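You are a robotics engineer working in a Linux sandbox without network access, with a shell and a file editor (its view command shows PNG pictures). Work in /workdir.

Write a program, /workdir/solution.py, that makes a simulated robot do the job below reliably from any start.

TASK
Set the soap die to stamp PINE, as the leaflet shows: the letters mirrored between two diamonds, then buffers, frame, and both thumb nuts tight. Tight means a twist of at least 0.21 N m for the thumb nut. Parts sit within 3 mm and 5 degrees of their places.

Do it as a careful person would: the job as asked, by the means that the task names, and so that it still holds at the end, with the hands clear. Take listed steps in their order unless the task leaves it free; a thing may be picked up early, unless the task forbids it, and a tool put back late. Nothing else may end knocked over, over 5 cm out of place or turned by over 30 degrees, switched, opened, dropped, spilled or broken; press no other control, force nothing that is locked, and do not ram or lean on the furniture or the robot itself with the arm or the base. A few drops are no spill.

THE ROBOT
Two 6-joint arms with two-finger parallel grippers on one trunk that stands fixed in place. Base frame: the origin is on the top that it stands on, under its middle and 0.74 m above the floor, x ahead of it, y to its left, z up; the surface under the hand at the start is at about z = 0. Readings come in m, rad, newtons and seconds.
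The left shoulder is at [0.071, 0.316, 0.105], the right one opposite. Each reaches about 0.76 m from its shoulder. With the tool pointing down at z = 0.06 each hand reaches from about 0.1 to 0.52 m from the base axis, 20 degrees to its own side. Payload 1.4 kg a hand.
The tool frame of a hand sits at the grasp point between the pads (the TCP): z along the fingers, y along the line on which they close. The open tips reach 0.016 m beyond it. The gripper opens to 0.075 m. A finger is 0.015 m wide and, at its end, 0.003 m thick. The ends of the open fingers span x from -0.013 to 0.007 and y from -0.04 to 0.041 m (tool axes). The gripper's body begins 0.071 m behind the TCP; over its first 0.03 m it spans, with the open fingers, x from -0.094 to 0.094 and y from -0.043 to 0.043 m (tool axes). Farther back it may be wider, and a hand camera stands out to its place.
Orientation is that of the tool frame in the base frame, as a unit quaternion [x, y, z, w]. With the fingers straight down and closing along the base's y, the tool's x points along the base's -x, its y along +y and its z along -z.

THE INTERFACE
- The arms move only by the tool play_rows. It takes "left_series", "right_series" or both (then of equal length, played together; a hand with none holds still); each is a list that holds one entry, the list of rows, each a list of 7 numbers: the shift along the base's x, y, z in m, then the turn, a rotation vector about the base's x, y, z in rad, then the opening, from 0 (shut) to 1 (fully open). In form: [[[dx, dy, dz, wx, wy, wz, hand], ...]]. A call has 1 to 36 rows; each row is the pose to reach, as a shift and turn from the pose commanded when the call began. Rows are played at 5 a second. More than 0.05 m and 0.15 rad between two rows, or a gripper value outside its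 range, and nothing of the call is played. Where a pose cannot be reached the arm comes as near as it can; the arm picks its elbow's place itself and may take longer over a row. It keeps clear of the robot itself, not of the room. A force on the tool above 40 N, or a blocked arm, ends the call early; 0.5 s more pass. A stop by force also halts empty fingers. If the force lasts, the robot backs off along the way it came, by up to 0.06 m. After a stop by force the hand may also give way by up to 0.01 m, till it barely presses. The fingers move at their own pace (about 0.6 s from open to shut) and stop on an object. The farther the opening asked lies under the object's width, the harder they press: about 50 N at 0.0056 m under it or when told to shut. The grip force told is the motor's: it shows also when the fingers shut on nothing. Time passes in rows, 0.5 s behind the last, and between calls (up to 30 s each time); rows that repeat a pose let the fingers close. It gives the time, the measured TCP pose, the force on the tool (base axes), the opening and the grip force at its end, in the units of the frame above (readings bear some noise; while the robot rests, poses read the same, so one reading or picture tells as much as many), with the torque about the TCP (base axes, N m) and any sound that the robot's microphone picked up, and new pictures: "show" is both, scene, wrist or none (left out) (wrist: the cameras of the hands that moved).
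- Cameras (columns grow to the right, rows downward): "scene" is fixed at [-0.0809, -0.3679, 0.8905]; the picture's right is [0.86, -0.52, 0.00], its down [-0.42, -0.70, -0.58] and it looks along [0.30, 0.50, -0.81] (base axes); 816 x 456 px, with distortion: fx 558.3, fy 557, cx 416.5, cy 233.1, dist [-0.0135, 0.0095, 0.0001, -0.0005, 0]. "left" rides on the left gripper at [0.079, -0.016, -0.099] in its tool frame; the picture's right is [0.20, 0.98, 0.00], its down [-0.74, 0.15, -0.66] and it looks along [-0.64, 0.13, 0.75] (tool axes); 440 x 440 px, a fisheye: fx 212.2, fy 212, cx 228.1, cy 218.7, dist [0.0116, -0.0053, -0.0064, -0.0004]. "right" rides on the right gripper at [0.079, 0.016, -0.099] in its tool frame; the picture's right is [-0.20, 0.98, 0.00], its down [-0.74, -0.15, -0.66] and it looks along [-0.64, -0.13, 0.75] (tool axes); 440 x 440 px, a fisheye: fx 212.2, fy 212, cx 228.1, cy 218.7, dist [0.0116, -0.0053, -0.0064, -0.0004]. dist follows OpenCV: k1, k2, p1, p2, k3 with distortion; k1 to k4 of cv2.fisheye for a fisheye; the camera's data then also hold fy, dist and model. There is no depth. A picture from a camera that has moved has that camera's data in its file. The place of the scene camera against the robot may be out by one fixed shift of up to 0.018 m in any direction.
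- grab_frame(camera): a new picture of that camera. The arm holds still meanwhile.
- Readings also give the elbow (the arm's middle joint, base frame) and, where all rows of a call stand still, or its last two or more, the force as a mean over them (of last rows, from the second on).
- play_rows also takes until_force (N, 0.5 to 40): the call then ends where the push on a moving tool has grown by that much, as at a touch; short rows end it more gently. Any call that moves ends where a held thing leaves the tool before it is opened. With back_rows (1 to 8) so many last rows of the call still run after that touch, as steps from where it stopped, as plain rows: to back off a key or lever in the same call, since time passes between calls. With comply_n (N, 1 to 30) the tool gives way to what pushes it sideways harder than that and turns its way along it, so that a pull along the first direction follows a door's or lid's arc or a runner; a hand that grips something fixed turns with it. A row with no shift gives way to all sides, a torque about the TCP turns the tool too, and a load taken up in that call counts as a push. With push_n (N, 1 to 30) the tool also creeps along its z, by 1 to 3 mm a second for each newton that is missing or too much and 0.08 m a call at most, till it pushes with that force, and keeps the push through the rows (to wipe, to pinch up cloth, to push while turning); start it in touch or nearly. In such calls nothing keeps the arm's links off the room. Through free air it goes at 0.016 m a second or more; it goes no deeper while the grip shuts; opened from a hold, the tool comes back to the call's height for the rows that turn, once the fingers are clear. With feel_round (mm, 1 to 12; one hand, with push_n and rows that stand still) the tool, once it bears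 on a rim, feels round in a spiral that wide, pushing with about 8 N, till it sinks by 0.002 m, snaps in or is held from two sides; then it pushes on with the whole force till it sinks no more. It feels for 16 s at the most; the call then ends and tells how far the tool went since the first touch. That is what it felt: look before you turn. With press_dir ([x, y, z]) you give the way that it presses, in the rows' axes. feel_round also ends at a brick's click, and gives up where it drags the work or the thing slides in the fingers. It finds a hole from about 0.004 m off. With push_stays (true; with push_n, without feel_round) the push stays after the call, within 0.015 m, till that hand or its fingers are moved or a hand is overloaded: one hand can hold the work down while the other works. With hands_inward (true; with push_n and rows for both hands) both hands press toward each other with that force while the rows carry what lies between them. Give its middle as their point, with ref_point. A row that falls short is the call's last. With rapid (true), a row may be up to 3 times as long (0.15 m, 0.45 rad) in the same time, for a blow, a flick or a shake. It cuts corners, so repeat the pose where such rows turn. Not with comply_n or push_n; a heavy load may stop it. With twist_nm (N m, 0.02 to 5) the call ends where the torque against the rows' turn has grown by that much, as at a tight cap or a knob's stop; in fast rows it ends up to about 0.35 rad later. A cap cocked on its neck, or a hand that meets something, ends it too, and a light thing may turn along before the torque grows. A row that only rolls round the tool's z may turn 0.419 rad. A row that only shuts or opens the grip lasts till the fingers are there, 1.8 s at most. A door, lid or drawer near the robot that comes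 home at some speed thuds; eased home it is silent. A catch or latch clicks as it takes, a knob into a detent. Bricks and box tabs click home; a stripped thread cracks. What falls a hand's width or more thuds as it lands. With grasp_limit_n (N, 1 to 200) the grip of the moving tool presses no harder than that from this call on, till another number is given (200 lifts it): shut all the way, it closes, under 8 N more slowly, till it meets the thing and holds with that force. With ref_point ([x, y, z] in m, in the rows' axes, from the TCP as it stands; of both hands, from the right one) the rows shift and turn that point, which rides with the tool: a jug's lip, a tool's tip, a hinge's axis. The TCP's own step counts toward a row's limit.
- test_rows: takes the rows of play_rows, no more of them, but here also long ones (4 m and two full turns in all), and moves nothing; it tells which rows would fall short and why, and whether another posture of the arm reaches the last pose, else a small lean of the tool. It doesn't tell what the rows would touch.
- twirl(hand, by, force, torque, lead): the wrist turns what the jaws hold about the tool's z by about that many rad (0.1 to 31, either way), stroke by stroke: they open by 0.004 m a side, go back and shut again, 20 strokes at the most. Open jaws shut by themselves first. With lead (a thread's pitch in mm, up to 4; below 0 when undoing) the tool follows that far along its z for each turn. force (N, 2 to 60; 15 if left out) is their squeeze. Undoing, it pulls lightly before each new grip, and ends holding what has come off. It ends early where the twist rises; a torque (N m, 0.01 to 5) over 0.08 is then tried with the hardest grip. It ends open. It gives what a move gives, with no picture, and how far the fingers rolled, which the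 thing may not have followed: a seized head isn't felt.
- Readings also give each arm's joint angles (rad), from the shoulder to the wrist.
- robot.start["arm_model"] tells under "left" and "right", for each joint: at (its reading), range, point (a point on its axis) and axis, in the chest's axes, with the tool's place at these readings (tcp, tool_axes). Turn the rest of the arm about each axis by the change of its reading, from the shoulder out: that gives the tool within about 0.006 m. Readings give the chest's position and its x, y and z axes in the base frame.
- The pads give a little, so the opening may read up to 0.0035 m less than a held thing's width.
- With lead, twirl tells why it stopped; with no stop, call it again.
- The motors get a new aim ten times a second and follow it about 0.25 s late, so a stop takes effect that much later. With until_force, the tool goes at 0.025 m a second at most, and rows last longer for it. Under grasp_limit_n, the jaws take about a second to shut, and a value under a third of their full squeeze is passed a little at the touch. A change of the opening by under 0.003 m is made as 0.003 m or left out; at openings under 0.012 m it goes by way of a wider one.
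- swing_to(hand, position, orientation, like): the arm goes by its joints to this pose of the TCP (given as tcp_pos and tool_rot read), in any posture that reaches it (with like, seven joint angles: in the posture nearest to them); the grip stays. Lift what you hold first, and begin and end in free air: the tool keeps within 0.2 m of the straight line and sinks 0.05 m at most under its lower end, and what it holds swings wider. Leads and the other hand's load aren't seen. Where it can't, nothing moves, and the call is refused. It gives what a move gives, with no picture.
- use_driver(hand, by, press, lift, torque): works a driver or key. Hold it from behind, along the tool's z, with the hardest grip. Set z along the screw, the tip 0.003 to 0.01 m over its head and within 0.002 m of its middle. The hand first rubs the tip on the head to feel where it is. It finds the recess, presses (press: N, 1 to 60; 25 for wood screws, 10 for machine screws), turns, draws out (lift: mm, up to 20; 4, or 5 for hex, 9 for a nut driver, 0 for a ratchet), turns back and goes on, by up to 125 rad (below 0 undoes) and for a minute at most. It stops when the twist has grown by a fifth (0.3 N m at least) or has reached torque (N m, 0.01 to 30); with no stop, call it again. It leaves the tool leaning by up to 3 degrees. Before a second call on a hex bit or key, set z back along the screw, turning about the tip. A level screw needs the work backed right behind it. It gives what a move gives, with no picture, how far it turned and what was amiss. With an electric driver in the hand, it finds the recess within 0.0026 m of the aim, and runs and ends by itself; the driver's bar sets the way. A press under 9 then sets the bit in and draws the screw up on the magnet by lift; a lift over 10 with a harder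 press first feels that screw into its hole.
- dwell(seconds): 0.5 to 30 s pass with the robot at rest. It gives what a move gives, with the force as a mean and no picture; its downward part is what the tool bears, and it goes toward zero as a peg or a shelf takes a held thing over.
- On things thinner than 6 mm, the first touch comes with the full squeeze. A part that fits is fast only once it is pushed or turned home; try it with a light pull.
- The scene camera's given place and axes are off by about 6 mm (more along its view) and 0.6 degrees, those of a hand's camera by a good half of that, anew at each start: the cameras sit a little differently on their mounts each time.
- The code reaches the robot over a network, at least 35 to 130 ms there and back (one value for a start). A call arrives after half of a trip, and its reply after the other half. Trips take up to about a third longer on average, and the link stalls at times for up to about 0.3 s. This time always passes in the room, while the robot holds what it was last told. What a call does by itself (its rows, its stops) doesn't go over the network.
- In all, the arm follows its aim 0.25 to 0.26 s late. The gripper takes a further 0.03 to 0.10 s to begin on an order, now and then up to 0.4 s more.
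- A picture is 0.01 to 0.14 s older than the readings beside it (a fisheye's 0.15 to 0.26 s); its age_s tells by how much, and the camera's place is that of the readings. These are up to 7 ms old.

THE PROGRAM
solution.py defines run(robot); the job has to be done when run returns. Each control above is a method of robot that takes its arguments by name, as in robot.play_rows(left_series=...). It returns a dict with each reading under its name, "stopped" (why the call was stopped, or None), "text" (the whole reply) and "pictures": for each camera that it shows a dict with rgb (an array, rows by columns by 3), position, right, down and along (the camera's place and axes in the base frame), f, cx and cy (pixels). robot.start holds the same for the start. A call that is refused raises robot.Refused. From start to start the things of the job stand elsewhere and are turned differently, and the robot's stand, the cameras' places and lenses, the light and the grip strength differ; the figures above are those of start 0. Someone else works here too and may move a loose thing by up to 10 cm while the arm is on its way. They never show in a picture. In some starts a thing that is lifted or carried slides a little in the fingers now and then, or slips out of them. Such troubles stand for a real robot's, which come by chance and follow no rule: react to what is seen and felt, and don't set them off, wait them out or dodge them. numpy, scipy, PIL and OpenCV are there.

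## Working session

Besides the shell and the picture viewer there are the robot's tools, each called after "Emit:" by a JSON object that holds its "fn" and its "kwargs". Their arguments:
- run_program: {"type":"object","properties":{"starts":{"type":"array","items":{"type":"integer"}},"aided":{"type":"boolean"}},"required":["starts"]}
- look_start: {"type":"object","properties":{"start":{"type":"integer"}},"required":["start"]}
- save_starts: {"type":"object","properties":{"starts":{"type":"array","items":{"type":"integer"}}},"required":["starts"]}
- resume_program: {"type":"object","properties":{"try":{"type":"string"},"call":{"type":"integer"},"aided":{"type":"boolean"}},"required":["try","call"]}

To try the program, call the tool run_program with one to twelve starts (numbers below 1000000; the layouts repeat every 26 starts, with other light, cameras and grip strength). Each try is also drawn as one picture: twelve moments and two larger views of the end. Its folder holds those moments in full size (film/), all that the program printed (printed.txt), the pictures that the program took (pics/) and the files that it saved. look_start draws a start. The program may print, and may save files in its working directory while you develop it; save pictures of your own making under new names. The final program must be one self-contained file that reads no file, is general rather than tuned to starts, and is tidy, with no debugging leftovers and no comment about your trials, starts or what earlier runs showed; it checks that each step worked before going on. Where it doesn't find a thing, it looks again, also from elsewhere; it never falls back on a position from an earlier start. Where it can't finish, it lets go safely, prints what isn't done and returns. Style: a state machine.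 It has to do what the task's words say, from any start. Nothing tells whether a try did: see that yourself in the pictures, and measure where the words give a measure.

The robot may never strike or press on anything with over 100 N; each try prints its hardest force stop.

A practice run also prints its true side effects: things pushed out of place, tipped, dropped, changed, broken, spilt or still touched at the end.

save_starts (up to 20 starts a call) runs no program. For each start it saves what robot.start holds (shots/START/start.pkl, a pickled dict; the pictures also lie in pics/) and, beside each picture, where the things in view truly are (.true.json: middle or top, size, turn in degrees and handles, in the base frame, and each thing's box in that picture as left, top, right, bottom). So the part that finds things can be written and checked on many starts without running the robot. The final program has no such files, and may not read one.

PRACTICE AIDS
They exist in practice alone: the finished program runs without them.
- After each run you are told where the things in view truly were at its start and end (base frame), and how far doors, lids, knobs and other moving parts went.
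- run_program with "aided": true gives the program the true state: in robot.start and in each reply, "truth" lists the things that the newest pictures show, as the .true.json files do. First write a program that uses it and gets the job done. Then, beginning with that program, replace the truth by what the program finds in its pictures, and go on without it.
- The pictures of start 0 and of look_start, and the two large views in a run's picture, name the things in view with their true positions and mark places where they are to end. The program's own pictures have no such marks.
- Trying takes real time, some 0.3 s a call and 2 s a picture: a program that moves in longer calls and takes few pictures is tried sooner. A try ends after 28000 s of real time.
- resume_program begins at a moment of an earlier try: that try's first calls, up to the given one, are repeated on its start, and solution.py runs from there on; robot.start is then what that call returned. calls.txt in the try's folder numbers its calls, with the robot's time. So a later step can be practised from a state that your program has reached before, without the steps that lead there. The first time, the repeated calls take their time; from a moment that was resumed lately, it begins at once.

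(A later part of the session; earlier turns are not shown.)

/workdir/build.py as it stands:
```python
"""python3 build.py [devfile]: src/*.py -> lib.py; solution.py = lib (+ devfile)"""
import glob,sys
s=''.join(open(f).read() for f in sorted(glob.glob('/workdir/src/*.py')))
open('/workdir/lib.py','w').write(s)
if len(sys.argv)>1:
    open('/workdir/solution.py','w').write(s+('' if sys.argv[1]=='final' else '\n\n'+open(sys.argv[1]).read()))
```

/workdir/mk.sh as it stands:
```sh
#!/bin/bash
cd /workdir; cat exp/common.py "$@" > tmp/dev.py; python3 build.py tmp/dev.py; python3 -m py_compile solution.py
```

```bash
            for radius, bearings in ((0.2, (30, -15, -60)), (0.36, (-45, -10, 25))):
                for bearing in np.sign(arm.foot[1]) * np.array(bearings) * DEG:
                    yield polar_pose(arm, bearing, radius, 0)[:3, 3], 0.16, (-40, 40)[self.step.tries % 2]

    def search(self):
        scene = self.scene
        for place, height, roll in self.lookouts():
            view = self.look_at(scene.before_leaflet(place), height, roll)
            scene.weed(view)
            scene.find_stands([view])
            scene.scan(view, [self.step.shape])
            if self.candidates():
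                self.examined = True
                return self.locate
        scene.phantoms.clear()
        self.step.tries += 2
        raise Setback('the part is not to be seen')

    def examine(self):
        """Looks closely at a part from two sides, to see how it lies."""
        scene, part = self.scene, self.part
        scene.forget(part)
        views = [self.look_at(scene.before_leaflet(part.place), 0.088, roll) for roll in (-45, 45)]
        places = [place for view in views for place in round_places(view, part.shape)]
        place = min(places, key=lambda place: np.linalg.norm(place - part.place), default=part.place)
        found = self.last = fit_round(part.shape, place, views)
        if found.good(0.5, 60) and any(has_colour(view, part.shape, found.T) for view in views):
            scene.note(Body(part.shape, found.T))
        if not any(np.linalg.norm(body.place - part.place) < 0.012 for body in self.candidates()):
            scene.phantoms.append(part)
        self.examined = True
        return self.locate

    # ---- picking it up

    def plan(self):
        scene, part = self.scene, self.part
        if part.shape in BOTH_WAYS_UP:
            way = heading(scene.die.T) if part.shape is FRAME else self.type_heading
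            if np.cos(heading(part.T) - (way if self.clue is None else heading(self.clue))) < 0:
                part.T = part.T @ flat(yaw=np.pi)
        for _ in range(8):
            move = self.move = plan_move(scene, part, self.step.seat(scene.die.T))
            if not move:
                break
            self.rig.make_room(move.arm)
            refused = [tool for tool in (move.start @ move.hold, move.goal @ move.hold)
                       if not self.rig.allows(move.arm, route(move.arm, posture(move.arm, tool)))]
            if not refused:
                part.T = move.start
                return self.reach
            move.arm.barred += refused
        for arm in self.rig.arms:
            arm.barred.clear()
        self.lose_part()
        raise Setback('there is no way to take the part')

    def lose_part(self):
        self.scene.forget(self.part)
        self.clue = self.part.T

    def sight_part(self, shift_mm, reaches):
        """Sharpens the pose of the part that is to be taken with a new picture."""
        part, view = self.part, self.rig.look(self.move.arm)
        level = lean(part.T) < 3 * DEG
        prior = spread((shift_mm, shift_mm, 0.5), (0.5, 0.5, 4)) if level else spread((shift_mm, shift_mm, 1.5), 3)
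        found = self.last = fit(part.shape, part.T, [view], prior, self.scene.obstacles(without=part), reaches)
        self.off = step_to(part.T, found.T)
        astray = np.linalg.norm(found.T[:3, 3] - part.place) > (0.015 if self.examined else 0.006)
        if astray or not found.good(0.45, 20):
            self.lose_part()
            raise Setback('the part is not where it was')
        part.T = found.T
        return view

    def reach(self):
        rig, arm, hold = self.rig, self.move.arm, self.move.hold
        arm.grip = min(self.move.width + PICK_SPARE, FULL_OPENING)
        rig.go(arm, climb(arm, posture(arm, self.part.T @ hold), HAND_HULL)[-1])
        self.sight_part(6, (12, 8, 4, 2, 2))
        rig.straight(arm, shifted(self.part.T @ hold, 0.02 * Z), 0.012)
        self.sight_part(2.5, (6, 3, 2))
        rig.straight(arm, self.part.T @ hold)
        rig.settle(arm, self.part.T @ hold, 1.2 * MM, 2)
        if np.linalg.norm(step_to(arm.tool, self.part.T @ hold)[:3]) > 3.5 * MM:
            arm.barred.append(self.part.T @ hold)
            self.lose_part()
            raise Setback('the fingers do not get round the part')
        return self.grasp

    def grasp(self):
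        move, shape = self.move, self.part.shape
        view = self.sight_part(1.5, (4, 2, 2))
        self.lose_part()
        self.rig.set_grip(move.arm, 0, grasp_limit_n=GRIP_FORCE.get(shape, HARDEST_GRIP))
        # The fingers centre the part and square it to their faces; along them it stays as it was seen.
        slack = step_to(inv(move.hold), inv(view.tool) @ self.part.T) * [1, 0, 1, 0, 1, 0]
        carried = Carried(move.arm, shape, move.width, moved(inv(move.hold), slack))
        if not carried.present:
            move.arm.barred.append(view.tool)
            raise Setback('the fingers have missed the part')
        self.carried = carried
        self.rig.lift(move.arm, carried.hull)
        return self.carry

    # ---- bringing it to its place

    def sight_carried(self):
        view = self.rig.look(self.carried.arm)
        self.carried.sight(view)
        return view

    def carry(self):
        move, carried = self.move, self.carried
        self.sight_carried()
        above = shifted(move.goal, (self.step.rim if move.final else 0) * Z) @ inv(carried.T)
        self.rig.go(move.arm, climb(move.arm, posture(move.arm, above), carried.hull)[-1], carried.hull)
        return self.aim if move.final else self.lay_down

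    def lay_down(self):
        """Sets the part on the table, to take it up again in a better way."""
        move, carried, view = self.move, self.carried, self.sight_carried()
        reach = carried.shape.half[:2] + 0.02
        around = apply(upright(move.goal, 0), np.c_[reach * np.mgrid[-1:1:15j, -1:1:15j].reshape(2, -1).T, np.zeros(225)])
        self.taken = np.mean(view.sees(around, [carried.body]) & ~shows_table(view, around))
        if self.taken < 0.25:
            self.rig.follow({move.arm: climb(move.arm, posture(move.arm, shifted(move.goal, 0.008 * Z) @ inv(carried.T)),
                                             carried.hull)[::-1]}, 0.012)
            self.rig.straight(move.arm, shifted(move.goal, -2 * MM * Z) @ inv(carried.T), 0.004)
        if carried.body.place[2] > move.goal[2, 3] + 5 * MM:
            self.scene.clutter.append(Body(carried.shape, move.goal))
            raise Setback('the spot on the table is not free')
        laid = self.release()
        self.clue, self.examined = upright(laid.T, laid.shape.half[2]), True
        self.scene.note(Body(laid.shape, self.clue, sure=not laid.shape.round or lean(laid.T) < 5 * DEG))
        return self.recover if self.quitting else self.locate

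    def release(self):
        carried, body = self.carried, self.carried.body
        self.carried, self.clue = None, body.T
        self.rig.set_grip(carried.arm, carried.width + RELEASE_SPARE)
        self.rig.lift(carried.arm)
        return body

    def sight_seat(self):
        """Finds the tool's pose that puts the held part on its seat, from a view that has both."""
        die = self.scene.die_in(self.sight_carried(), [self.carried.body])
        self.target = die @ inv(self.scene.die.T) @ self.move.goal @ inv(self.carried.T)
        posture(self.move.arm, self.target)

    def aim(self):
        arm = self.move.arm
        self.sight_seat()
        for _ in range(3):
            self.rig.straight(arm, shifted(self.target, (self.step.rim + 0.006) * Z), 0.012)
            self.sight_seat()
            miss = step_to(arm.tool, self.target)
            if np.linalg.norm(miss[:2]) < 2.5 * MM and np.linalg.norm(miss[3:]) < 2 * DEG:
                break
        return self.insert

    def insert(self):
        """Dabs the part at its seat, a little elsewhere after each miss, till it sinks in."""
        rig, arm, rim = self.rig, self.move.arm, self.step.rim
        search = Search(self.step.shape, self.move.goal[:3, :3])
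        for dab in range(MOST_DABS):
            aim = moved(self.target, search.best())
            rig.settle(arm, shifted(aim, (rim + 2.5 * MM) * Z))
            rig.straight(arm, shifted(aim, (rim - 6.5 * MM) * Z), 0.003)
            off = step_to(self.target, arm.tool)
            self.note_dab(off)
            if off[2] < rim - 3.5 * MM:
                return self.start_thread if self.step.shape is NUT else self.press_home
            search.missed(off)
            rig.straight(arm, shifted(arm.tool, 3.5 * MM * Z))
            if dab % 2 == 0:
                self.sight_seat()
        raise Setback('the part does not go in')

    def press_home(self):
        """Presses the part down to its seat, jiggling it where it catches on the way."""
        arm = self.move.arm
        home = shifted(self.target, step_to(self.target, arm.tool)[:3] * [0.7, 0.7, 0] - 4 * MM * Z)
        for jiggle in (1.5 * MM, 2.5 * MM, 3.5 * MM, 0):
            self.rig.straight(arm, home, 0.005)
            height = step_to(self.target, arm.tool)[2]
            self.note_dab(step_to(self.target, arm.tool))
            if height < 3.5 * MM:
                self.release()
                return self.check
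            ring = np.c_[circle(jiggle, corners=8), np.full(8, height)]
            self.rig.follow({arm: arm.solve(np.array([shifted(home, offset) for offset in ring]))[0]}, 0.002)
        raise Setback('the part does not go home')

    def start_thread(self):
        """Turns the nut back on its stud as far as the arm goes, and then forward under a light push."""
        arm, stud = self.move.arm, (self.target @ self.carried.T)[:3, 3]
        self.carried, self.clue = None, self.carried.body.T
        turner = Turner(self.rig, arm, stud, shifted(self.target, THREAD_LENGTH * Z))
        if turner.first - 15 * DEG < turner.roll < turner.last + 15 * DEG:
            turner.roll_to(turner.first, 0.003)
            turner.roll_to(turner.last, 0.006, twist_nm=0.4)
        turner.open()
        self.rig.lift(arm)
        return self.check

    # ---- checking

    def is_seated(self, step, view):
        """Whether a view shows a step's part on its seat; a nut may still be anywhere on its thread."""
        scene = self.scene
        others = scene.studs + [body for body in scene.seated if body is not step.body]
        room = THREAD_LENGTH / 2 if step.shape is NUT and not step.tight else 0
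        seat = shifted(step.seat(scene.die_in(view, [Body(step.shape, step.seat(scene.die.T))])), room * Z)
        prior = spread((1, 1, 4), 2) if step.shape is NUT else spread((2, 2, 1), (1.5, 1.5, 3))
        found = self.last = fit(step.shape, seat, [view], prior, others, (6, 4, 2, 2))
        off = self.off = step_to(seat, found.T)
        return (found.good(0.35 if step.shape is NUT else 0.5, 25) and np.linalg.norm(off[:2]) < 3 * MM
                and abs(off[2]) < 2.5 * MM + room and np.linalg.norm(off[3:5 if step.shape.round else 6]) < 6 * DEG)

    def confirm(self, step, arm):
        """Looks at a step's seat from where the arm is, and if that is not enough from two more sides."""
        place = step.seat(self.scene.die.T)[:3, 3]
        return (self.is_seated(step, self.rig.look(arm))
                or any(self.is_seated(step, self.look_at(place, 0.11, roll)) for roll in (-50, 50)))

    def check(self):
        if not self.confirm(self.step, self.move.arm):
            raise Setback('the part is not on its seat')
        self.step.body = Body(self.step.shape, self.step.seat(self.scene.die.T))
        self.scene.seated.append(self.step.body)
        self.clue, self.examined = None, False
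        return self.choose

    # ---- tightening

    def reach_nut(self):
        rig, stud = self.rig, self.step.body.place
        arm = min(rig.arms, key=lambda arm: abs(arm.radius(stud) - 0.26))
        arm.grip = TURNING_OPENING
        rig.go(arm, viewpoint(arm, stud, 0.09))
        stud = self.step.seat(self.scene.die_in(rig.look(arm)))[:3, 3]
        turner = self.turner = Turner(rig, arm, stud, hand_down((*stud[:2], TURNING_HEIGHT), arm.azimuth(stud)))
        if turner.last - turner.first < 40 * DEG:
            raise Setback('there is no room to turn the nut')
        turner.roll, self.turns = turner.first, 0
        rig.go(arm, posture(arm, turner.tools(turner.roll)))
        return self.tighten if self.step.tight else self.run_down

    def run_down(self):
        """One stroke: the fingers take the nut, turn it as far as the arm goes, let go and turn back."""
        turner = self.turner
        self.turns += (turner.last - turner.first) / (2 * np.pi)
        if self.turns > MOST_TURNS:
            self.step.tries += 3
            raise Setback('the nut does not get tight')
        turner.open()
        turner.roll_to(turner.first)
        turner.shut()
        try:
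            turner.roll_to(turner.last, 2 * MM, twist_nm=SEATING_TWIST)
        except Stopped:
            return self.tighten
        return self.run_down

    def tighten(self):
        """Turns the nut on in small steps till the twist, beyond that of the idle wrist, is enough."""
        turner = self.turner
        turner.open()
        turner.roll_to(max(turner.first, turner.roll - 75 * DEG))
        idle = self.idle = np.mean([turner.nudge(2 * DEG) for _ in range(5)][1:])
        turner.shut()
        self.twists = []
        while turner.roll < turner.last and len(self.twists) < 20:
            self.twists.append(turner.nudge(2 * DEG if not self.twists or self.twists[-1] < TIGHT_TWIST else 0.5 * DEG) - idle)
            if len(self.twists) > 1 and min(self.twists[-2:]) > TIGHT_TWIST:
                turner.open()
                self.rig.lift(turner.arm)
                self.step.tight = True
                return self.check_nut
        return self.run_down

    def check_nut(self):
        if not self.confirm(self.step, self.turner.arm):
            self.step.tight = False
            self.step.tries += 3
            raise Setback('the nut is not down on the frame')
        self.to_tighten.pop(0)
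        return self.choose

    # ---- after a setback, and at the end

    def recover(self):
        """Gets the hands up, puts down what they hold, and goes on from there."""
        rig, carried = self.rig, self.carried
        if carried and carried.present:
            rig.lift(carried.arm, carried.hull)
            self.move = plan_put_down(self.scene, carried)
            if not self.move:
                carried.arm.barred.clear()
                raise Setback('there is no place to put the part down')
            return self.carry
        if carried:
            self.carried, self.clue = None, carried.body.T
        for arm in rig.arms:
            if arm.grip < arm.opening + 0.004 and arm.grip < 0.04:
                rig.set_grip(arm, arm.opening + 0.012)
            if lowest(arm, arm.q, HAND_HULL) < TRAVEL_HEIGHT - 0.005:
                rig.lift(arm)
        return self.finish if self.quitting else self.choose if self.ready else self.survey

    def finish(self):
        self.rig.park(self.rig.arms)
        return self.report

    def report(self):
        left = [step.name for step in self.steps if not step.body]
        left += [f'tightening the {step.name}' for step in self.steps[-2:] if not step.tight]
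        print('Not done: ' + ', '.join(left) + '.' if left else 'The die is set, and both thumb nuts are tight.')


def run(robot):
    Job(robot).run()
EOF
cat > exp/dev.py <<'EOF'
def F(f): return f"{f.support:.2f}/{f.count}"
def V(v): return str((np.asarray(v)*1e3).round().astype(int).tolist()).replace(' ','')
def S(step): return ' '.join('%.1f'%x for x in np.asarray(step)*[1e3,1e3,1e3,1/DEG,1/DEG,1/DEG])
def print(*a): log('  !!',*a); builtins.print(*a)
class Dev(Job):
    def after(s,name,nxt=None):
        m=s.move; x=''
        if nxt in('recover','report') and name not in('finish',): name+=' FAILED'; x=(F(s.last)+' off '+S(s.off)) if hasattr(s,'off') else ''
        if name in('choose','locate','carry','run_down','insert','press_home'): return
        if name=='examine': x=f"{V(s.last.T[:3,3])} lean {lean(s.last.T)/DEG:.0f} {F(s.last)} {truth_of(s.rec,key_of(s.step.shape),s.last.T[:3,3])}"
        if name=='search': x=[V(b.place) for b in s.candidates()]
        if name=='plan': x=f"{m.arm.side} {'final' if m.final else 'RELAY'} cost {m.cost:.1f} lean {np.arctan2(-m.hold[0,2],-m.hold[2,2])/DEG:.0f} x {m.hold[0,3]*1e3:.0f} {V(m.start[:3,3])}->{V(m.goal[:3,3])} j6 {m.arm.solve(m.start@m.hold)[0][5]/DEG:.0f} {m.arm.solve(m.goal@m.hold)[0][5]/DEG:.0f}"
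        if name=='reach': x=f"{S(step_to(s.part.T@m.hold,m.arm.tool))} {F(s.last)} moved {S(step_to(m.start,s.part.T))}"
        if name=='grasp': x=f"held {S(step_to(inv(m.hold),s.carried.T))} {F(s.last)} open {m.arm.opening} F {s.rig.reply[m.arm.side+'_grasp_force']}"
        if name=='aim': x=f"miss {S(step_to(s.target,m.arm.tool))}"
        if name=='lay_down': x=f"taken {s.taken:.2f} {truth_of(s.rec,key_of(s.step.shape),s.clue[:3,3])}"
        if name in('check','check_nut'): x=f"{F(s.last)} off {S(s.off)} {truth_of(s.rec,key_of(s.step.shape),s.step.body.place)}"
        if name=='reach_nut': x=f"{s.turner.arm.side} {s.turner.first/DEG:.0f}..{s.turner.last/DEG:.0f} r {s.turner.arm.radius(s.step.body.place):.3f}"
        if name=='tighten': x=f"turns {s.turns:.1f} idle {s.idle:.2f} {np.round(s.twists,2).tolist()}"
        if name=='take_stock': x=' '.join(b.shape.name[:3]+V(b.place) for b in [s.scene.die]+s.scene.loose)
        log(s.rec.n,'%.0fs'%s.rig.reply['time_s'],s.step.name[:9],name,x)
    def note_dab(s,off): log('   dab',S(off),'rim',round(s.step.rim*1e3),'Fz',s.rig.reply[s.move.arm.side+'_ft_force'][2])
    def sight_carried(s):
        v=Job.sight_carried(s); c=s.carried; a,b=c.fits; ref=inv(s.move.hold)
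        log('     held',s.rec.n,S(step_to(ref,c.T)),F(a),'| slid',S(step_to(ref,inv(v.tool)@b.T)),F(b),'ADOPTED' if c.gripped is not getattr(c,'g0',c.gripped) else ''); c.g0=c.gripped
        return v
class Exp(Dev): pass
def run(robot): drive(Exp,robot)
EOF
python3 - <<'EOF'
p='/workdir/exp/common.py'; s=open(p).read()
s=s.replace("s.robot=robot; s.start=robot.start;","s.robot=robot; s.Refused=robot.Refused; s.start=robot.start;")
s=s.replace("r=getattr(s.robot,name)(**k); s.truth=r.get('truth',s.truth); s.pics+=name=='grab_frame'","r=getattr(s.robot,name)(**k); s.truth=r.get('truth') or s.truth; s.pics+=name=='grab_frame'")
s=s.replace("job.after(state.__name__); state=nxt","job.after(state.__name__,nxt and nxt.__name__); state=nxt")
s=s.replace("log(traceback.format_exc()[-700:])","log(traceback.format_exc()[-900:]); builtins.print('CRASH')")
s=s.replace("r=dict(r); r['pictures']","r={k:v for k,v in r.items() if k!='text'}; r['pictures']")
open(p,'w').write(s)
EOF
./mk.sh exp/dev.py && python3 -m pyflakes lib.py 2>&1 | head; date
```

```text
python3.13: No module named pyflakes
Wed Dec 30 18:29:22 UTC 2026
```

Emit:
{"fn": "run_program", "kwargs": {"starts": [0,3,5,7], "aided": true}}

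```text
start 0: the program ran to its end; ended at 1876 s after 1239 calls; force stops 0; side effects: none; picture: runs/020_start0/film.png
truly, at the start (base frame, m): letter n type block middle [0.224, 0.458, 0.019], turned -64.0 degrees; diamond type block middle [0.246, 0.406, 0.019], turned -69.0 degrees; letter p type block middle [0.268, 0.355, 0.019], turned 111.0 degrees; letter e type block middle [0.303, 0.431, 0.019], turned -71.0 degrees; letter i type block middle [0.325, 0.379, 0.019], turned -66.0 degrees; diamond type block middle [0.382, 0.404, 0.019], turned -63.0 degrees; die frame middle [0.366, -0.193, 0.017], turned -81.0 degrees; rubber buffer middle [0.256, -0.008, 0.011], turned 4.0 degrees; rubber buffer middle [0.227, -0.092, 0.014], turned -123.0 degrees; thumb nut middle [0.196, -0.139, 0.016], turned -123.0 degrees; thumb nut middle [0.166, -0.186, 0.016], turned -123.0 degrees; letter l type block middle [0.281, 0.482, 0.019], turned -65.0 degrees; frame rest middle [0.366, -0.193, 0.007], turned -81.0 degrees; letter t type block middle [0.338, 0.507, 0.019], turned 114.0 degrees; type tray middle [0.303, 0.431, 0.006], turned -67.0 degrees; letter h type block middle [0.36, 0.455, 0.019], turned -70.0 degrees
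truly, at the end (base frame, m): letter n type block middle [0.32, 0.163, 0.026], turned -89.0 degrees; diamond type block middle [0.28, -0.181, 0.014], turned -151.0 degrees; letter p type block middle [0.32, 0.111, 0.026], turned -90.0 degrees; letter e type block middle [0.32, 0.189, 0.026], turned -89.0 degrees; letter i type block middle [0.32, 0.137, 0.026], turned -88.0 degrees; diamond type block middle [0.32, 0.215, 0.026], turned -90.0 degrees; die frame middle [0.366, -0.193, 0.017], turned -81.0 degrees; rubber buffer middle [0.256, -0.008, 0.011], turned 4.0 degrees; rubber buffer middle [0.227, -0.092, 0.014], turned -123.0 degrees; thumb nut middle [0.196, -0.139, 0.016], turned -123.0 degrees; thumb nut middle [0.166, -0.186, 0.016], turned -123.0 degrees; letter l type block middle [0.281, 0.482, 0.019], turned -65.0 degrees; type tray middle [0.303, 0.431, 0.006], turned -67.0 degrees; letter h type block middle [0.36, 0.455, 0.019], turned -70.0 degrees; letter t type block middle [0.338, 0.507, 0.019], turned 114.0 degrees; frame rest middle [0.366, -0.193, 0.007], turned -81.0 degrees
I in pocket 4: the part does not go home
I in pocket 4: the part does not go in
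N in pocket 3: the part does not go in
N in pocket 3: the spot on the table is not free
N in pocket 3: the spot on the table is not free
N in pocket 3: the spot on the table is not free
N in pocket 3: the spot on the table is not free
diamond in pocket 6: the part does not go in
diamond in pocket 6: the part does not go in
diamond in pocket 6: the part does not go in
diamond in pocket 6: the fingers do not get round the part
diamond in pocket 6: right hand out of reach, approached as far as the arm can
diamond in pocket 6: the part does not go in
diamond in pocket 6: the part does not go in
diamond in pocket 6: the part does not go in
diamond in pocket 6: the part does not go in
diamond in pocket 6: the part does not go in
Not done: diamond in pocket 6, left buffer, right buffer, frame, left thumb nut, right thumb nut, tightening the left thumb nut, tightening the right thumb nut.

start 3: the program ran to its end; ended at 1339 s after 749 calls; force stops 0; side effects: none; picture: runs/020_start3/film.png
truly, at the start (base frame, m): letter n type block middle [0.28, 0.147, 0.019], turned -91.0 degrees; diamond type block middle [0.275, 0.091, 0.019], turned -96.0 degrees; letter p type block middle [0.271, 0.036, 0.019], turned 84.0 degrees; letter e type block middle [0.337, 0.087, 0.019], turned -98.0 degrees; letter i type block middle [0.333, 0.031, 0.019], turned -93.0 degrees; diamond type block middle [0.395, 0.026, 0.019], turned -90.0 degrees; die frame middle [0.375, -0.605, 0.017], turned -74.0 degrees; rubber buffer middle [0.231, -0.451, 0.014], turned -87.0 degrees; rubber buffer middle [0.234, -0.507, 0.014], turned -87.0 degrees; thumb nut middle [0.237, -0.563, 0.016], turned -87.0 degrees; thumb nut middle [0.24, -0.619, 0.016], turned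 -87.0 degrees; peg board middle [0.236, -0.535, 0.008], turned -87.0 degrees; letter t type block middle [0.403, 0.138, 0.019], turned 87.0 degrees; letter l type block middle [0.341, 0.143, 0.019], turned -92.0 degrees; letter h type block middle [0.399, 0.082, 0.019], turned -97.0 degrees; type tray middle [0.337, 0.087, 0.006], turned -94.0 degrees
truly, at the end (base frame, m): letter n type block middle [0.32, -0.237, 0.026], turned -90.0 degrees; diamond type block middle [0.32, -0.315, 0.026], turned -90.0 degrees; letter p type block middle [0.32, -0.289, 0.026], turned -90.0 degrees; letter e type block middle [0.32, -0.211, 0.026], turned -90.0 degrees; letter i type block middle [0.32, -0.263, 0.026], turned -89.0 degrees; diamond type block middle [0.32, -0.185, 0.026], turned -90.0 degrees; die frame middle [0.319, -0.251, 0.035], turned -90.0 degrees; thumb nut middle [0.32, -0.15, 0.046], turned 59.0 degrees; thumb nut middle [0.32, -0.35, 0.046], turned -83.0 degrees; peg board middle [0.235, -0.535, 0.008], turned -87.0 degrees; frame rest middle [0.375, -0.605, 0.007], turned -74.0 degrees; letter l type block middle [0.341, 0.143, 0.019], turned -92.0 degrees; letter t type block middle [0.403, 0.138, 0.019], turned 87.0 degrees; type tray middle [0.337, 0.087, 0.006], turned -94.0 degrees; letter h type block middle [0.399, 0.082, 0.019], turned -97.0 degrees; soap die leaflet middle [0.604, -0.361, 0.133], turned -80.0 degrees
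P in pocket 5: there is no way to take the part
N in pocket 3: the spot on the table is not free
N in pocket 3: the spot on the table is not free
N in pocket 3: the part does not go home
diamond in pocket 6: the part does not go home
The die is set, and both thumb nuts are tight.

start 5: the program ran to its end; ended at 599 s after 324 calls; force stops 0; side effects: none; picture: runs/020_start5/film.png
truly, at the start (base frame, m): letter n type block middle [0.196, 0.653, 0.019], turned -122.0 degrees; diamond type block middle [0.164, 0.607, 0.019], turned -127.0 degrees; letter p type block middle [0.132, 0.561, 0.019], turned 53.0 degrees; letter e type block middle [0.215, 0.571, 0.019], turned -129.0 degrees; letter i type block middle [0.183, 0.525, 0.019], turned -124.0 degrees; diamond type block middle [0.234, 0.49, 0.019], turned -121.0 degrees; die frame middle [0.447, -0.058, 0.017], turned -86.0 degrees; rubber buffer middle [0.228, 0.002, 0.014], turned -74.0 degrees; rubber buffer middle [0.243, -0.052, 0.014], turned -74.0 degrees; thumb nut middle [0.259, -0.106, 0.016], turned -74.0 degrees; thumb nut middle [0.266, -0.182, 0.016], turned 110.0 degrees; frame rest middle [0.447, -0.058, 0.007], turned -86.0 degrees; herb soap bar middle [0.65, -0.27, 0.018], turned -82.0 degrees; soap die leaflet middle [0.621, 0.112, 0.133], turned -93.0 degrees; peg board middle [0.251, -0.079, 0.008], turned -74.0 degrees; letter h type block middle [0.266, 0.536, 0.019], turned -128.0 degrees
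truly, at the end (base frame, m): letter n type block middle [0.32, 0.263, 0.026], turned -90.0 degrees; diamond type block middle [0.32, 0.315, 0.026], turned -90.0 degrees; letter p type block middle [0.32, 0.211, 0.026], turned -90.0 degrees; letter e type block middle [0.32, 0.289, 0.026], turned -90.0 degrees; letter i type block middle [0.32, 0.237, 0.026], turned -90.0 degrees; diamond type block middle [0.32, 0.185, 0.026], turned -89.0 degrees; die frame middle [0.447, -0.058, 0.017], turned -86.0 degrees; rubber buffer middle [0.319, 0.35, 0.026], turned 48.0 degrees; rubber buffer middle [0.319, 0.15, 0.026], turned -59.0 degrees; thumb nut middle [0.258, -0.105, 0.016], turned -74.0 degrees; thumb nut middle [0.266, -0.181, 0.016], turned 110.0 degrees; letter h type block middle [0.266, 0.536, 0.019], turned -128.0 degrees; letter t type block middle [0.298, 0.582, 0.019], turned 56.0 degrees; type tray middle [0.215, 0.571, 0.006], turned -125.0 degrees; peg board middle [0.251, -0.078, 0.008], turned -74.0 degrees; frame rest middle [0.447, -0.058, 0.007], turned -86.0 degrees
diamond in pocket 1: there is no way to take the part
frame: the part is not where it was
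frame: the part is not where it was
frame: the part is not where it was
frame: the part is not where it was
frame: the part is not where it was
frame: the part is not where it was
frame: the part is not where it was
frame: the part is not where it was
frame: the part is not where it was
frame: the part is not where it was
Not done: frame, left thumb nut, right thumb nut, tightening the left thumb nut, tightening the right thumb nut.

start 7: the program ran to its end; ended at 430 s after 271 calls; force stops 0; side effects: die n is still touched; picture: runs/020_start7/film.png
truly, at the start (base frame, m): letter n type block middle [0.2, 0.06, 0.019], turned -57.0 degrees; diamond type block middle [0.228, 0.011, 0.019], turned -62.0 degrees; letter p type block middle [0.255, -0.038, 0.019], turned 118.0 degrees; letter e type block middle [0.281, 0.042, 0.019], turned -64.0 degrees; letter i type block middle [0.309, -0.007, 0.019], turned -59.0 degrees; diamond type block middle [0.363, 0.024, 0.019], turned -56.0 degrees; die frame middle [0.457, -0.587, 0.017], turned -105.0 degrees; rubber buffer middle [0.225, -0.505, 0.014], turned -130.0 degrees; rubber buffer middle [0.22, -0.555, 0.014], turned -112.0 degrees; thumb nut middle [0.18, -0.603, 0.016], turned 16.0 degrees; thumb nut middle [0.178, -0.659, 0.016], turned -112.0 degrees; letter t type block middle [0.307, 0.121, 0.019], turned 121.0 degrees; letter h type block middle [0.335, 0.072, 0.019], turned -63.0 degrees; soap die leaflet middle [0.62, -0.167, 0.133], turned -102.0 degrees; letter l type block middle [0.254, 0.09, 0.019], turned -58.0 degrees; tall cup middle [0.67, 0.3, 0.048], turned -90.0 degrees
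truly, at the end (base frame, m): letter n type block middle [0.068, -0.077, 0.043], turned 89.0 degrees; diamond type block middle [0.228, 0.011, 0.019], turned -62.0 degrees; letter p type block middle [0.32, -0.289, 0.026], turned -90.0 degrees; letter e type block middle [0.281, 0.042, 0.019], turned -64.0 degrees; letter i type block middle [0.32, -0.263, 0.026], turned -88.0 degrees; diamond type block middle [0.363, 0.024, 0.019], turned -56.0 degrees; die frame middle [0.457, -0.587, 0.017], turned -105.0 degrees; rubber buffer middle [0.225, -0.505, 0.014], turned -130.0 degrees; thumb nut middle [0.178, -0.659, 0.016], turned -112.0 degrees; type tray middle [0.281, 0.042, 0.006], turned -60.0 degrees; letter l type block middle [0.254, 0.09, 0.019], turned -58.0 degrees; letter t type block middle [0.307, 0.121, 0.019], turned 121.0 degrees; letter h type block middle [0.335, 0.072, 0.019], turned -63.0 degrees; tall cup middle [0.67, 0.3, 0.048], turned -90.0 degrees
N in pocket 3: the part does not go in
N in pocket 3: the spot on the table is not free
N in pocket 3: the spot on the table is not free
N in pocket 3: the spot on the table is not free
N in pocket 3: the spot on the table is not free
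N in pocket 3: the spot on the table is not free
N in pocket 3: the spot on the table is not free
N in pocket 3: the spot on the table is not free
N in pocket 3: right hand out of reach, approached as far as the arm can
N in pocket 3: right hand out of reach, approached as far as the arm can
N in pocket 3: right hand out of reach, approached as far as the arm can
N in pocket 3: right hand out of reach, approached as far as the arm can
N in pocket 3: right hand out of reach, approached as far as the arm can
Not done: N in pocket 3, E in pocket 2, diamond in pocket 1, diamond in pocket 6, left buffer, right buffer, frame, left thumb nut, right thumb nut, tightening the left thumb nut, tightening the right thumb nut.
```

```bash
cd /workdir; for d in runs/020*; do echo $d; tail -2 $d/log.txt | cut -c1-200; done
```

```text
runs/020_start0
1239 1876s diamond i report 
real 2375 s, cpu 32 s pics 238
runs/020_start3
749 1339s left thum report 
real 1692 s, cpu 19 s pics 150
runs/020_start5
324 598s frame report 
real 627 s, cpu 14 s pics 102
runs/020_start7
271 430s N in pock report 
real 568 s, cpu 11 s pics 77
```

```bash
cd /workdir
cut -c1-165 runs/020_start0/log.txt | head -95
```

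```text
10 14s P in pock survey 
31 52s P in pock learn_arms 
36 65s P in pock take_stock die[319,141,10] fra[366,-190,17] P[269,348,17] I[326,373,19] dia[383,397,19] dia[246,400,19] E[304,424,19] H[361,449,19] N[224,452,19] L[
38 65s P in pock plan left final cost 1.9 lean -0 x 0 [269,348,17]->[319,102,26] j6 76 -56
43 74s P in pock reach -0.2 -0.1 -1.5 -0.1 0.4 0.3 0.68/105 moved -1.8 1.1 0.6 2.0 2.1 -0.7
46 78s P in pock grasp held 0.1 0.0 -2.1 0.0 -0.2 0.0 0.63/106 open 0.0297 F 50.3
     held 47 0.3 0.5 -2.1 0.0 -0.3 0.1 0.66/85 | slid 0.7 0.4 -2.8 0.0 -0.7 0.1 0.65/85 
     held 50 2.9 -0.1 -6.5 -0.1 -5.6 -0.1 0.50/85 | slid 2.9 -0.1 -6.5 -0.1 -5.6 -0.1 0.64/85 ADOPTED
     held 52 3.3 -0.1 -6.4 -0.1 -4.4 -0.2 0.65/85 | slid 4.7 -0.1 -6.9 -0.3 2.6 -0.1 0.67/87 
52 89s P in pock aim miss -1.6 -0.4 10.0 1.0 0.2 0.2
   dab 0.1 0.2 3.3 0.0 -0.0 0.1 rim 8 Fz 0.9
   dab -0.6 -0.6 3.1 0.2 -0.2 -0.2 rim 8 Fz 2.3
60 102s P in pock check 0.83/138 off -0.6 -0.7 0.1 -1.6 1.5 -1.8 [([320, 111, 26], -90.0, 0)]
62 102s I in pock plan left final cost 1.2 lean -0 x 0 [326,373,19]->[319,128,26] j6 -80 -59
68 111s I in pock reach -0.1 0.3 0.6 -0.1 0.0 0.1 0.68/92 moved -0.1 -1.5 0.1 0.1 -0.0 -0.8
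71 116s I in pock grasp held -0.6 0.0 0.4 0.0 0.1 0.0 0.59/93 open 0.0295 F 50.2
     held 72 -0.1 0.2 -2.9 -0.1 -4.5 -0.0 0.55/75 | slid -0.1 0.2 -2.9 -0.1 -4.5 -0.0 0.75/72 
     held 74 -0.0 0.2 -2.8 0.1 -4.5 0.0 0.63/73 | slid -0.8 0.3 0.3 0.1 -0.8 -0.0 0.71/74 
     held 76 0.1 0.2 -2.9 0.1 -4.3 -0.1 0.71/73 | slid 1.0 0.2 -3.9 0.1 -3.6 -0.1 0.74/72 
76 121s I in pock aim miss -0.7 -1.0 9.9 0.0 0.2 0.1
   dab 0.4 -0.1 5.2 -0.1 -0.2 0.1 rim 8 Fz 1.3
     held 82 0.2 0.2 -2.8 0.1 -4.0 -0.1 0.70/73 | slid 0.3 0.2 -2.8 0.1 -3.6 -0.1 0.70/73 
   dab 0.7 -0.0 5.0 0.0 -0.3 0.0 rim 8 Fz 1.2
   dab 0.6 -0.4 4.5 -0.1 -0.4 -0.0 rim 8 Fz 2.9
     held 93 0.1 0.3 -2.8 0.1 -4.4 -0.1 0.68/73 | slid 0.2 0.3 -3.0 0.1 -4.3 -0.1 0.69/72 
   dab -0.1 -1.0 4.8 -0.4 -0.4 -0.1 rim 8 Fz 2.9
   dab -0.1 -1.1 4.7 -0.4 -0.5 -0.1 rim 8 Fz 1.7
     held 104 0.2 0.2 -2.8 0.1 -4.1 -0.1 0.68/73 | slid 0.6 0.3 -3.4 0.0 -3.9 -0.1 0.69/72 
   dab 0.2 -0.2 4.5 -0.3 -0.3 -0.0 rim 8 Fz 2.6
   dab -0.1 -1.7 4.2 -0.4 -0.4 -0.2 rim 8 Fz 5.4
   dab 0.0 -1.5 4.1 -0.3 -0.4 -0.2 rim 8 Fz 6.1
   dab 0.4 -1.2 4.2 -0.3 -0.2 -0.1 rim 8 Fz 6.5
   dab 0.8 -0.7 4.0 -0.5 -0.2 -0.1 rim 8 Fz 4.2
  !! I in pocket 4: the part does not go home
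116 190s I in pock press_home FAILED 0.59/93 off 0.0 -0.0 0.2 0.0 -0.1 -0.0
117 193s I in pock recover 
     held 118 -0.1 0.0 0.0 -0.1 -0.3 0.1 0.63/73 | slid -0.8 0.1 2.6 -0.0 2.9 0.1 0.71/74 
     held 120 -0.2 0.1 -0.1 -0.2 -0.4 0.0 0.75/72 | slid -0.1 0.1 -0.4 -0.2 -0.4 0.0 0.76/72 
124 205s I in pock lay_down taken 0.04 [([221, 90, 14], -46.0, 0)]
126 205s I in pock plan left final cost 0.7 lean -0 x 0 [221,81,14]->[319,128,26] j6 -1 -59
133 214s I in pock reach -0.8 1.2 -1.2 0.2 0.1 0.1 0.76/114 moved -0.8 -0.8 -0.1 0.1 -0.5 -1.1
136 218s I in pock grasp held -2.3 0.0 -0.9 0.0 -0.3 0.0 0.74/124 open 0.0295 F 49.5
     held 137 -2.5 0.4 -0.9 -0.1 -1.4 -0.0 0.67/71 | slid -1.0 0.1 -3.4 -0.0 -4.4 0.0 0.74/70 
     held 139 -1.1 0.3 -3.3 0.0 -6.0 -0.1 0.57/72 | slid -1.1 0.3 -3.3 0.0 -6.0 -0.1 0.76/70 ADOPTED
     held 141 1.7 0.3 -6.0 -0.2 -3.4 -0.1 0.56/70 | slid 1.7 0.3 -6.0 -0.2 -3.4 -0.1 0.72/70 ADOPTED
     held 143 3.4 0.1 -7.5 -0.0 -1.4 -0.2 0.58/70 | slid 3.4 0.1 -7.5 -0.0 -1.4 -0.2 0.68/71 ADOPTED
     held 145 3.0 0.0 -7.5 0.2 -2.7 -0.4 0.69/70 | slid 2.3 0.0 -6.6 0.2 -3.1 -0.4 0.71/70 
145 227s I in pock aim miss -0.4 3.4 11.7 -0.1 0.2 0.1
   dab -0.1 1.9 6.5 0.4 -0.0 0.2 rim 8 Fz 4.0
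     held 151 -0.2 0.1 -5.0 0.1 -6.8 -0.4 0.50/71 | slid -0.2 0.1 -5.0 0.1 -6.8 -0.4 0.68/70 ADOPTED
   dab 0.4 -0.9 6.8 -0.3 0.0 0.1 rim 8 Fz 3.9
   dab 0.1 -0.3 6.9 -0.5 -0.1 -0.0 rim 8 Fz 3.1
     held 162 0.2 0.2 -5.0 0.1 -5.8 -0.5 0.68/71 | slid 0.5 0.2 -5.3 0.1 -5.3 -0.5 0.70/70 
   dab 0.4 0.1 5.0 -0.1 -0.4 -0.1 rim 8 Fz 2.0
   dab 0.1 -0.3 5.0 -0.1 -0.5 -0.1 rim 8 Fz 1.1
     held 173 -0.2 0.2 -5.0 0.2 -6.8 -0.6 0.68/70 | slid -1.2 0.2 -3.5 0.2 -6.4 -0.5 0.71/69 
   dab 0.6 -0.7 6.8 -0.4 -0.3 0.1 rim 8 Fz 4.6
   dab 0.7 -0.5 6.9 -0.4 -0.3 0.1 rim 8 Fz 2.9
     held 184 0.3 0.1 -4.9 0.1 -5.6 -0.5 0.69/71 | slid 0.8 0.1 -5.5 0.1 -4.9 -0.5 0.71/70 
   dab 0.2 0.1 4.9 -0.1 -0.5 -0.1 rim 8 Fz 0.1
   dab -0.7 -0.6 4.9 -0.2 -0.4 -0.3 rim 8 Fz 0.9
     held 195 -0.2 0.1 -4.9 0.2 -6.8 -0.6 0.69/69 | slid -1.5 0.1 -2.9 0.3 -6.3 -0.6 0.71/70 
   dab 0.5 -0.4 6.8 -0.5 -0.5 0.0 rim 8 Fz 4.0
   dab 0.4 0.2 6.8 -0.4 -0.5 0.1 rim 8 Fz 2.8
     held 206 0.3 0.2 -4.9 0.2 -5.5 -0.5 0.66/71 | slid 0.6 0.2 -4.9 0.2 -4.4 -0.6 0.69/71 
   dab -0.7 -1.0 4.8 -0.4 -0.5 -0.2 rim 8 Fz 1.2
  !! I in pocket 4: the part does not go in
211 330s I in pock insert FAILED 0.74/124 off 0.2 -0.2 -0.2 0.0 -0.2 0.4
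212 332s I in pock recover 
     held 213 -0.2 -0.1 0.1 -0.0 -0.5 0.2 0.71/71 | slid -1.1 0.0 2.2 0.0 1.7 0.1 0.77/72 
     held 215 -0.3 -0.1 -0.0 -0.1 -0.4 0.2 0.74/69 | slid -0.5 -0.0 0.4 -0.1 0.2 0.2 0.75/69 
219 344s I in pock lay_down taken 0.04 [([222, 89, 14], -45.0, 0)]
221 344s I in pock plan left final cost 0.7 lean -0 x 0 [220,80,14]->[319,128,26] j6 -1 -59
227 352s I in pock reach 0.4 1.0 0.5 -0.1 -0.0 0.1 0.75/124 moved 0.5 -0.9 -0.2 0.1 -0.5 0.3
230 356s I in pock grasp held -1.1 0.0 0.7 0.0 0.0 0.0 0.75/124 open 0.0295 F 50.2
     held 231 -1.3 0.4 0.7 -0.1 -0.9 0.1 0.72/75 | slid 0.3 0.2 -1.7 -0.0 -3.9 0.1 0.74/73 
     held 233 -1.2 0.4 0.7 0.1 -1.1 0.1 0.66/74 | slid 0.5 0.2 -2.0 0.1 -4.6 0.0 0.74/73 
     held 235 -0.8 0.4 0.7 0.1 0.5 -0.0 0.67/75 | slid 1.7 0.3 -2.7 -0.1 -2.1 0.1 0.69/74 
235 362s I in pock aim miss -1.2 1.1 12.0 1.5 0.4 0.2
   dab -0.6 -1.1 -0.3 0.1 -0.3 -0.2 rim 8 Fz -2.5
   dab 0.2 -1.0 -0.2 -0.1 -0.4 -0.1 rim 8 Fz -0.2
243 374s I in pock check 0.71/124 off -0.3 -1.2 0.2 -1.9 1.9 -2.2 [([320, 137, 26], -91.0, 0)]
245 374s N in pock plan left final cost 2.1 lean -0 x 0 [224,452,19]->[319,154,26] j6 -102 -63
252 386s N in pock reach -2.7 0.4 -1.3 -0.4 0.6 0.3 0.64/120 moved -0.5 -1.0 0.1 -0.2 -0.1 -0.8
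255 390s N in pock grasp held -2.5 0.0 -1.5 0.0 0.0 0.0 0.55/119 open 0.0295 F 49.6
     held 256 0.7 -0.2 -6.7 -0.3 -4.8 0.2 0.50/101 | slid 0.7 -0.2 -6.7 -0.3 -4.8 0.2 0.61/96 
     held 258 0.9 -0.5 -6.9 -0.5 -5.0 0.3 0.60/98 | slid 2.4 -0.9 -8.2 -0.4 -3.7 0.3 0.67/98 
     held 260 3.1 -0.4 -8.4 -0.3 -2.3 0.1 0.61/97 | slid 3.1 -0.4 -8.4 -0.3 -2.3 0.1 0.72/97 ADOPTED
     held 262 2.6 -0.4 -8.5 -0.6 -3.4 0.2 0.73/96 | slid 2.9 -0.4 -9.0 -0.5 -4.2 0.1 0.73/96 
262 398s N in pock aim miss -1.7 0.7 13.4 -0.7 -0.1 -0.2
   dab -0.2 1.4 7.3 -0.0 -0.1 0.3 rim 8 Fz 2.9
     held 268 -0.2 -0.7 -5.6 -0.6 -6.1 0.1 0.58/99 | slid -0.2 -0.7 -5.6 -0.6 -6.1 0.1 0.74/99 ADOPTED
   dab -0.9 -1.0 6.0 -0.4 0.1 0.1 rim 8 Fz 1.1
   dab -0.3 -0.6 6.0 -0.3 0.2 -0.0 rim 8 Fz 2.2
     held 279 0.1 -0.9 -5.6 -0.8 -5.0 0.1 0.74/100 | slid 0.4 -0.9 -5.7 -0.7 -4.2 0.0 0.75/101 
```

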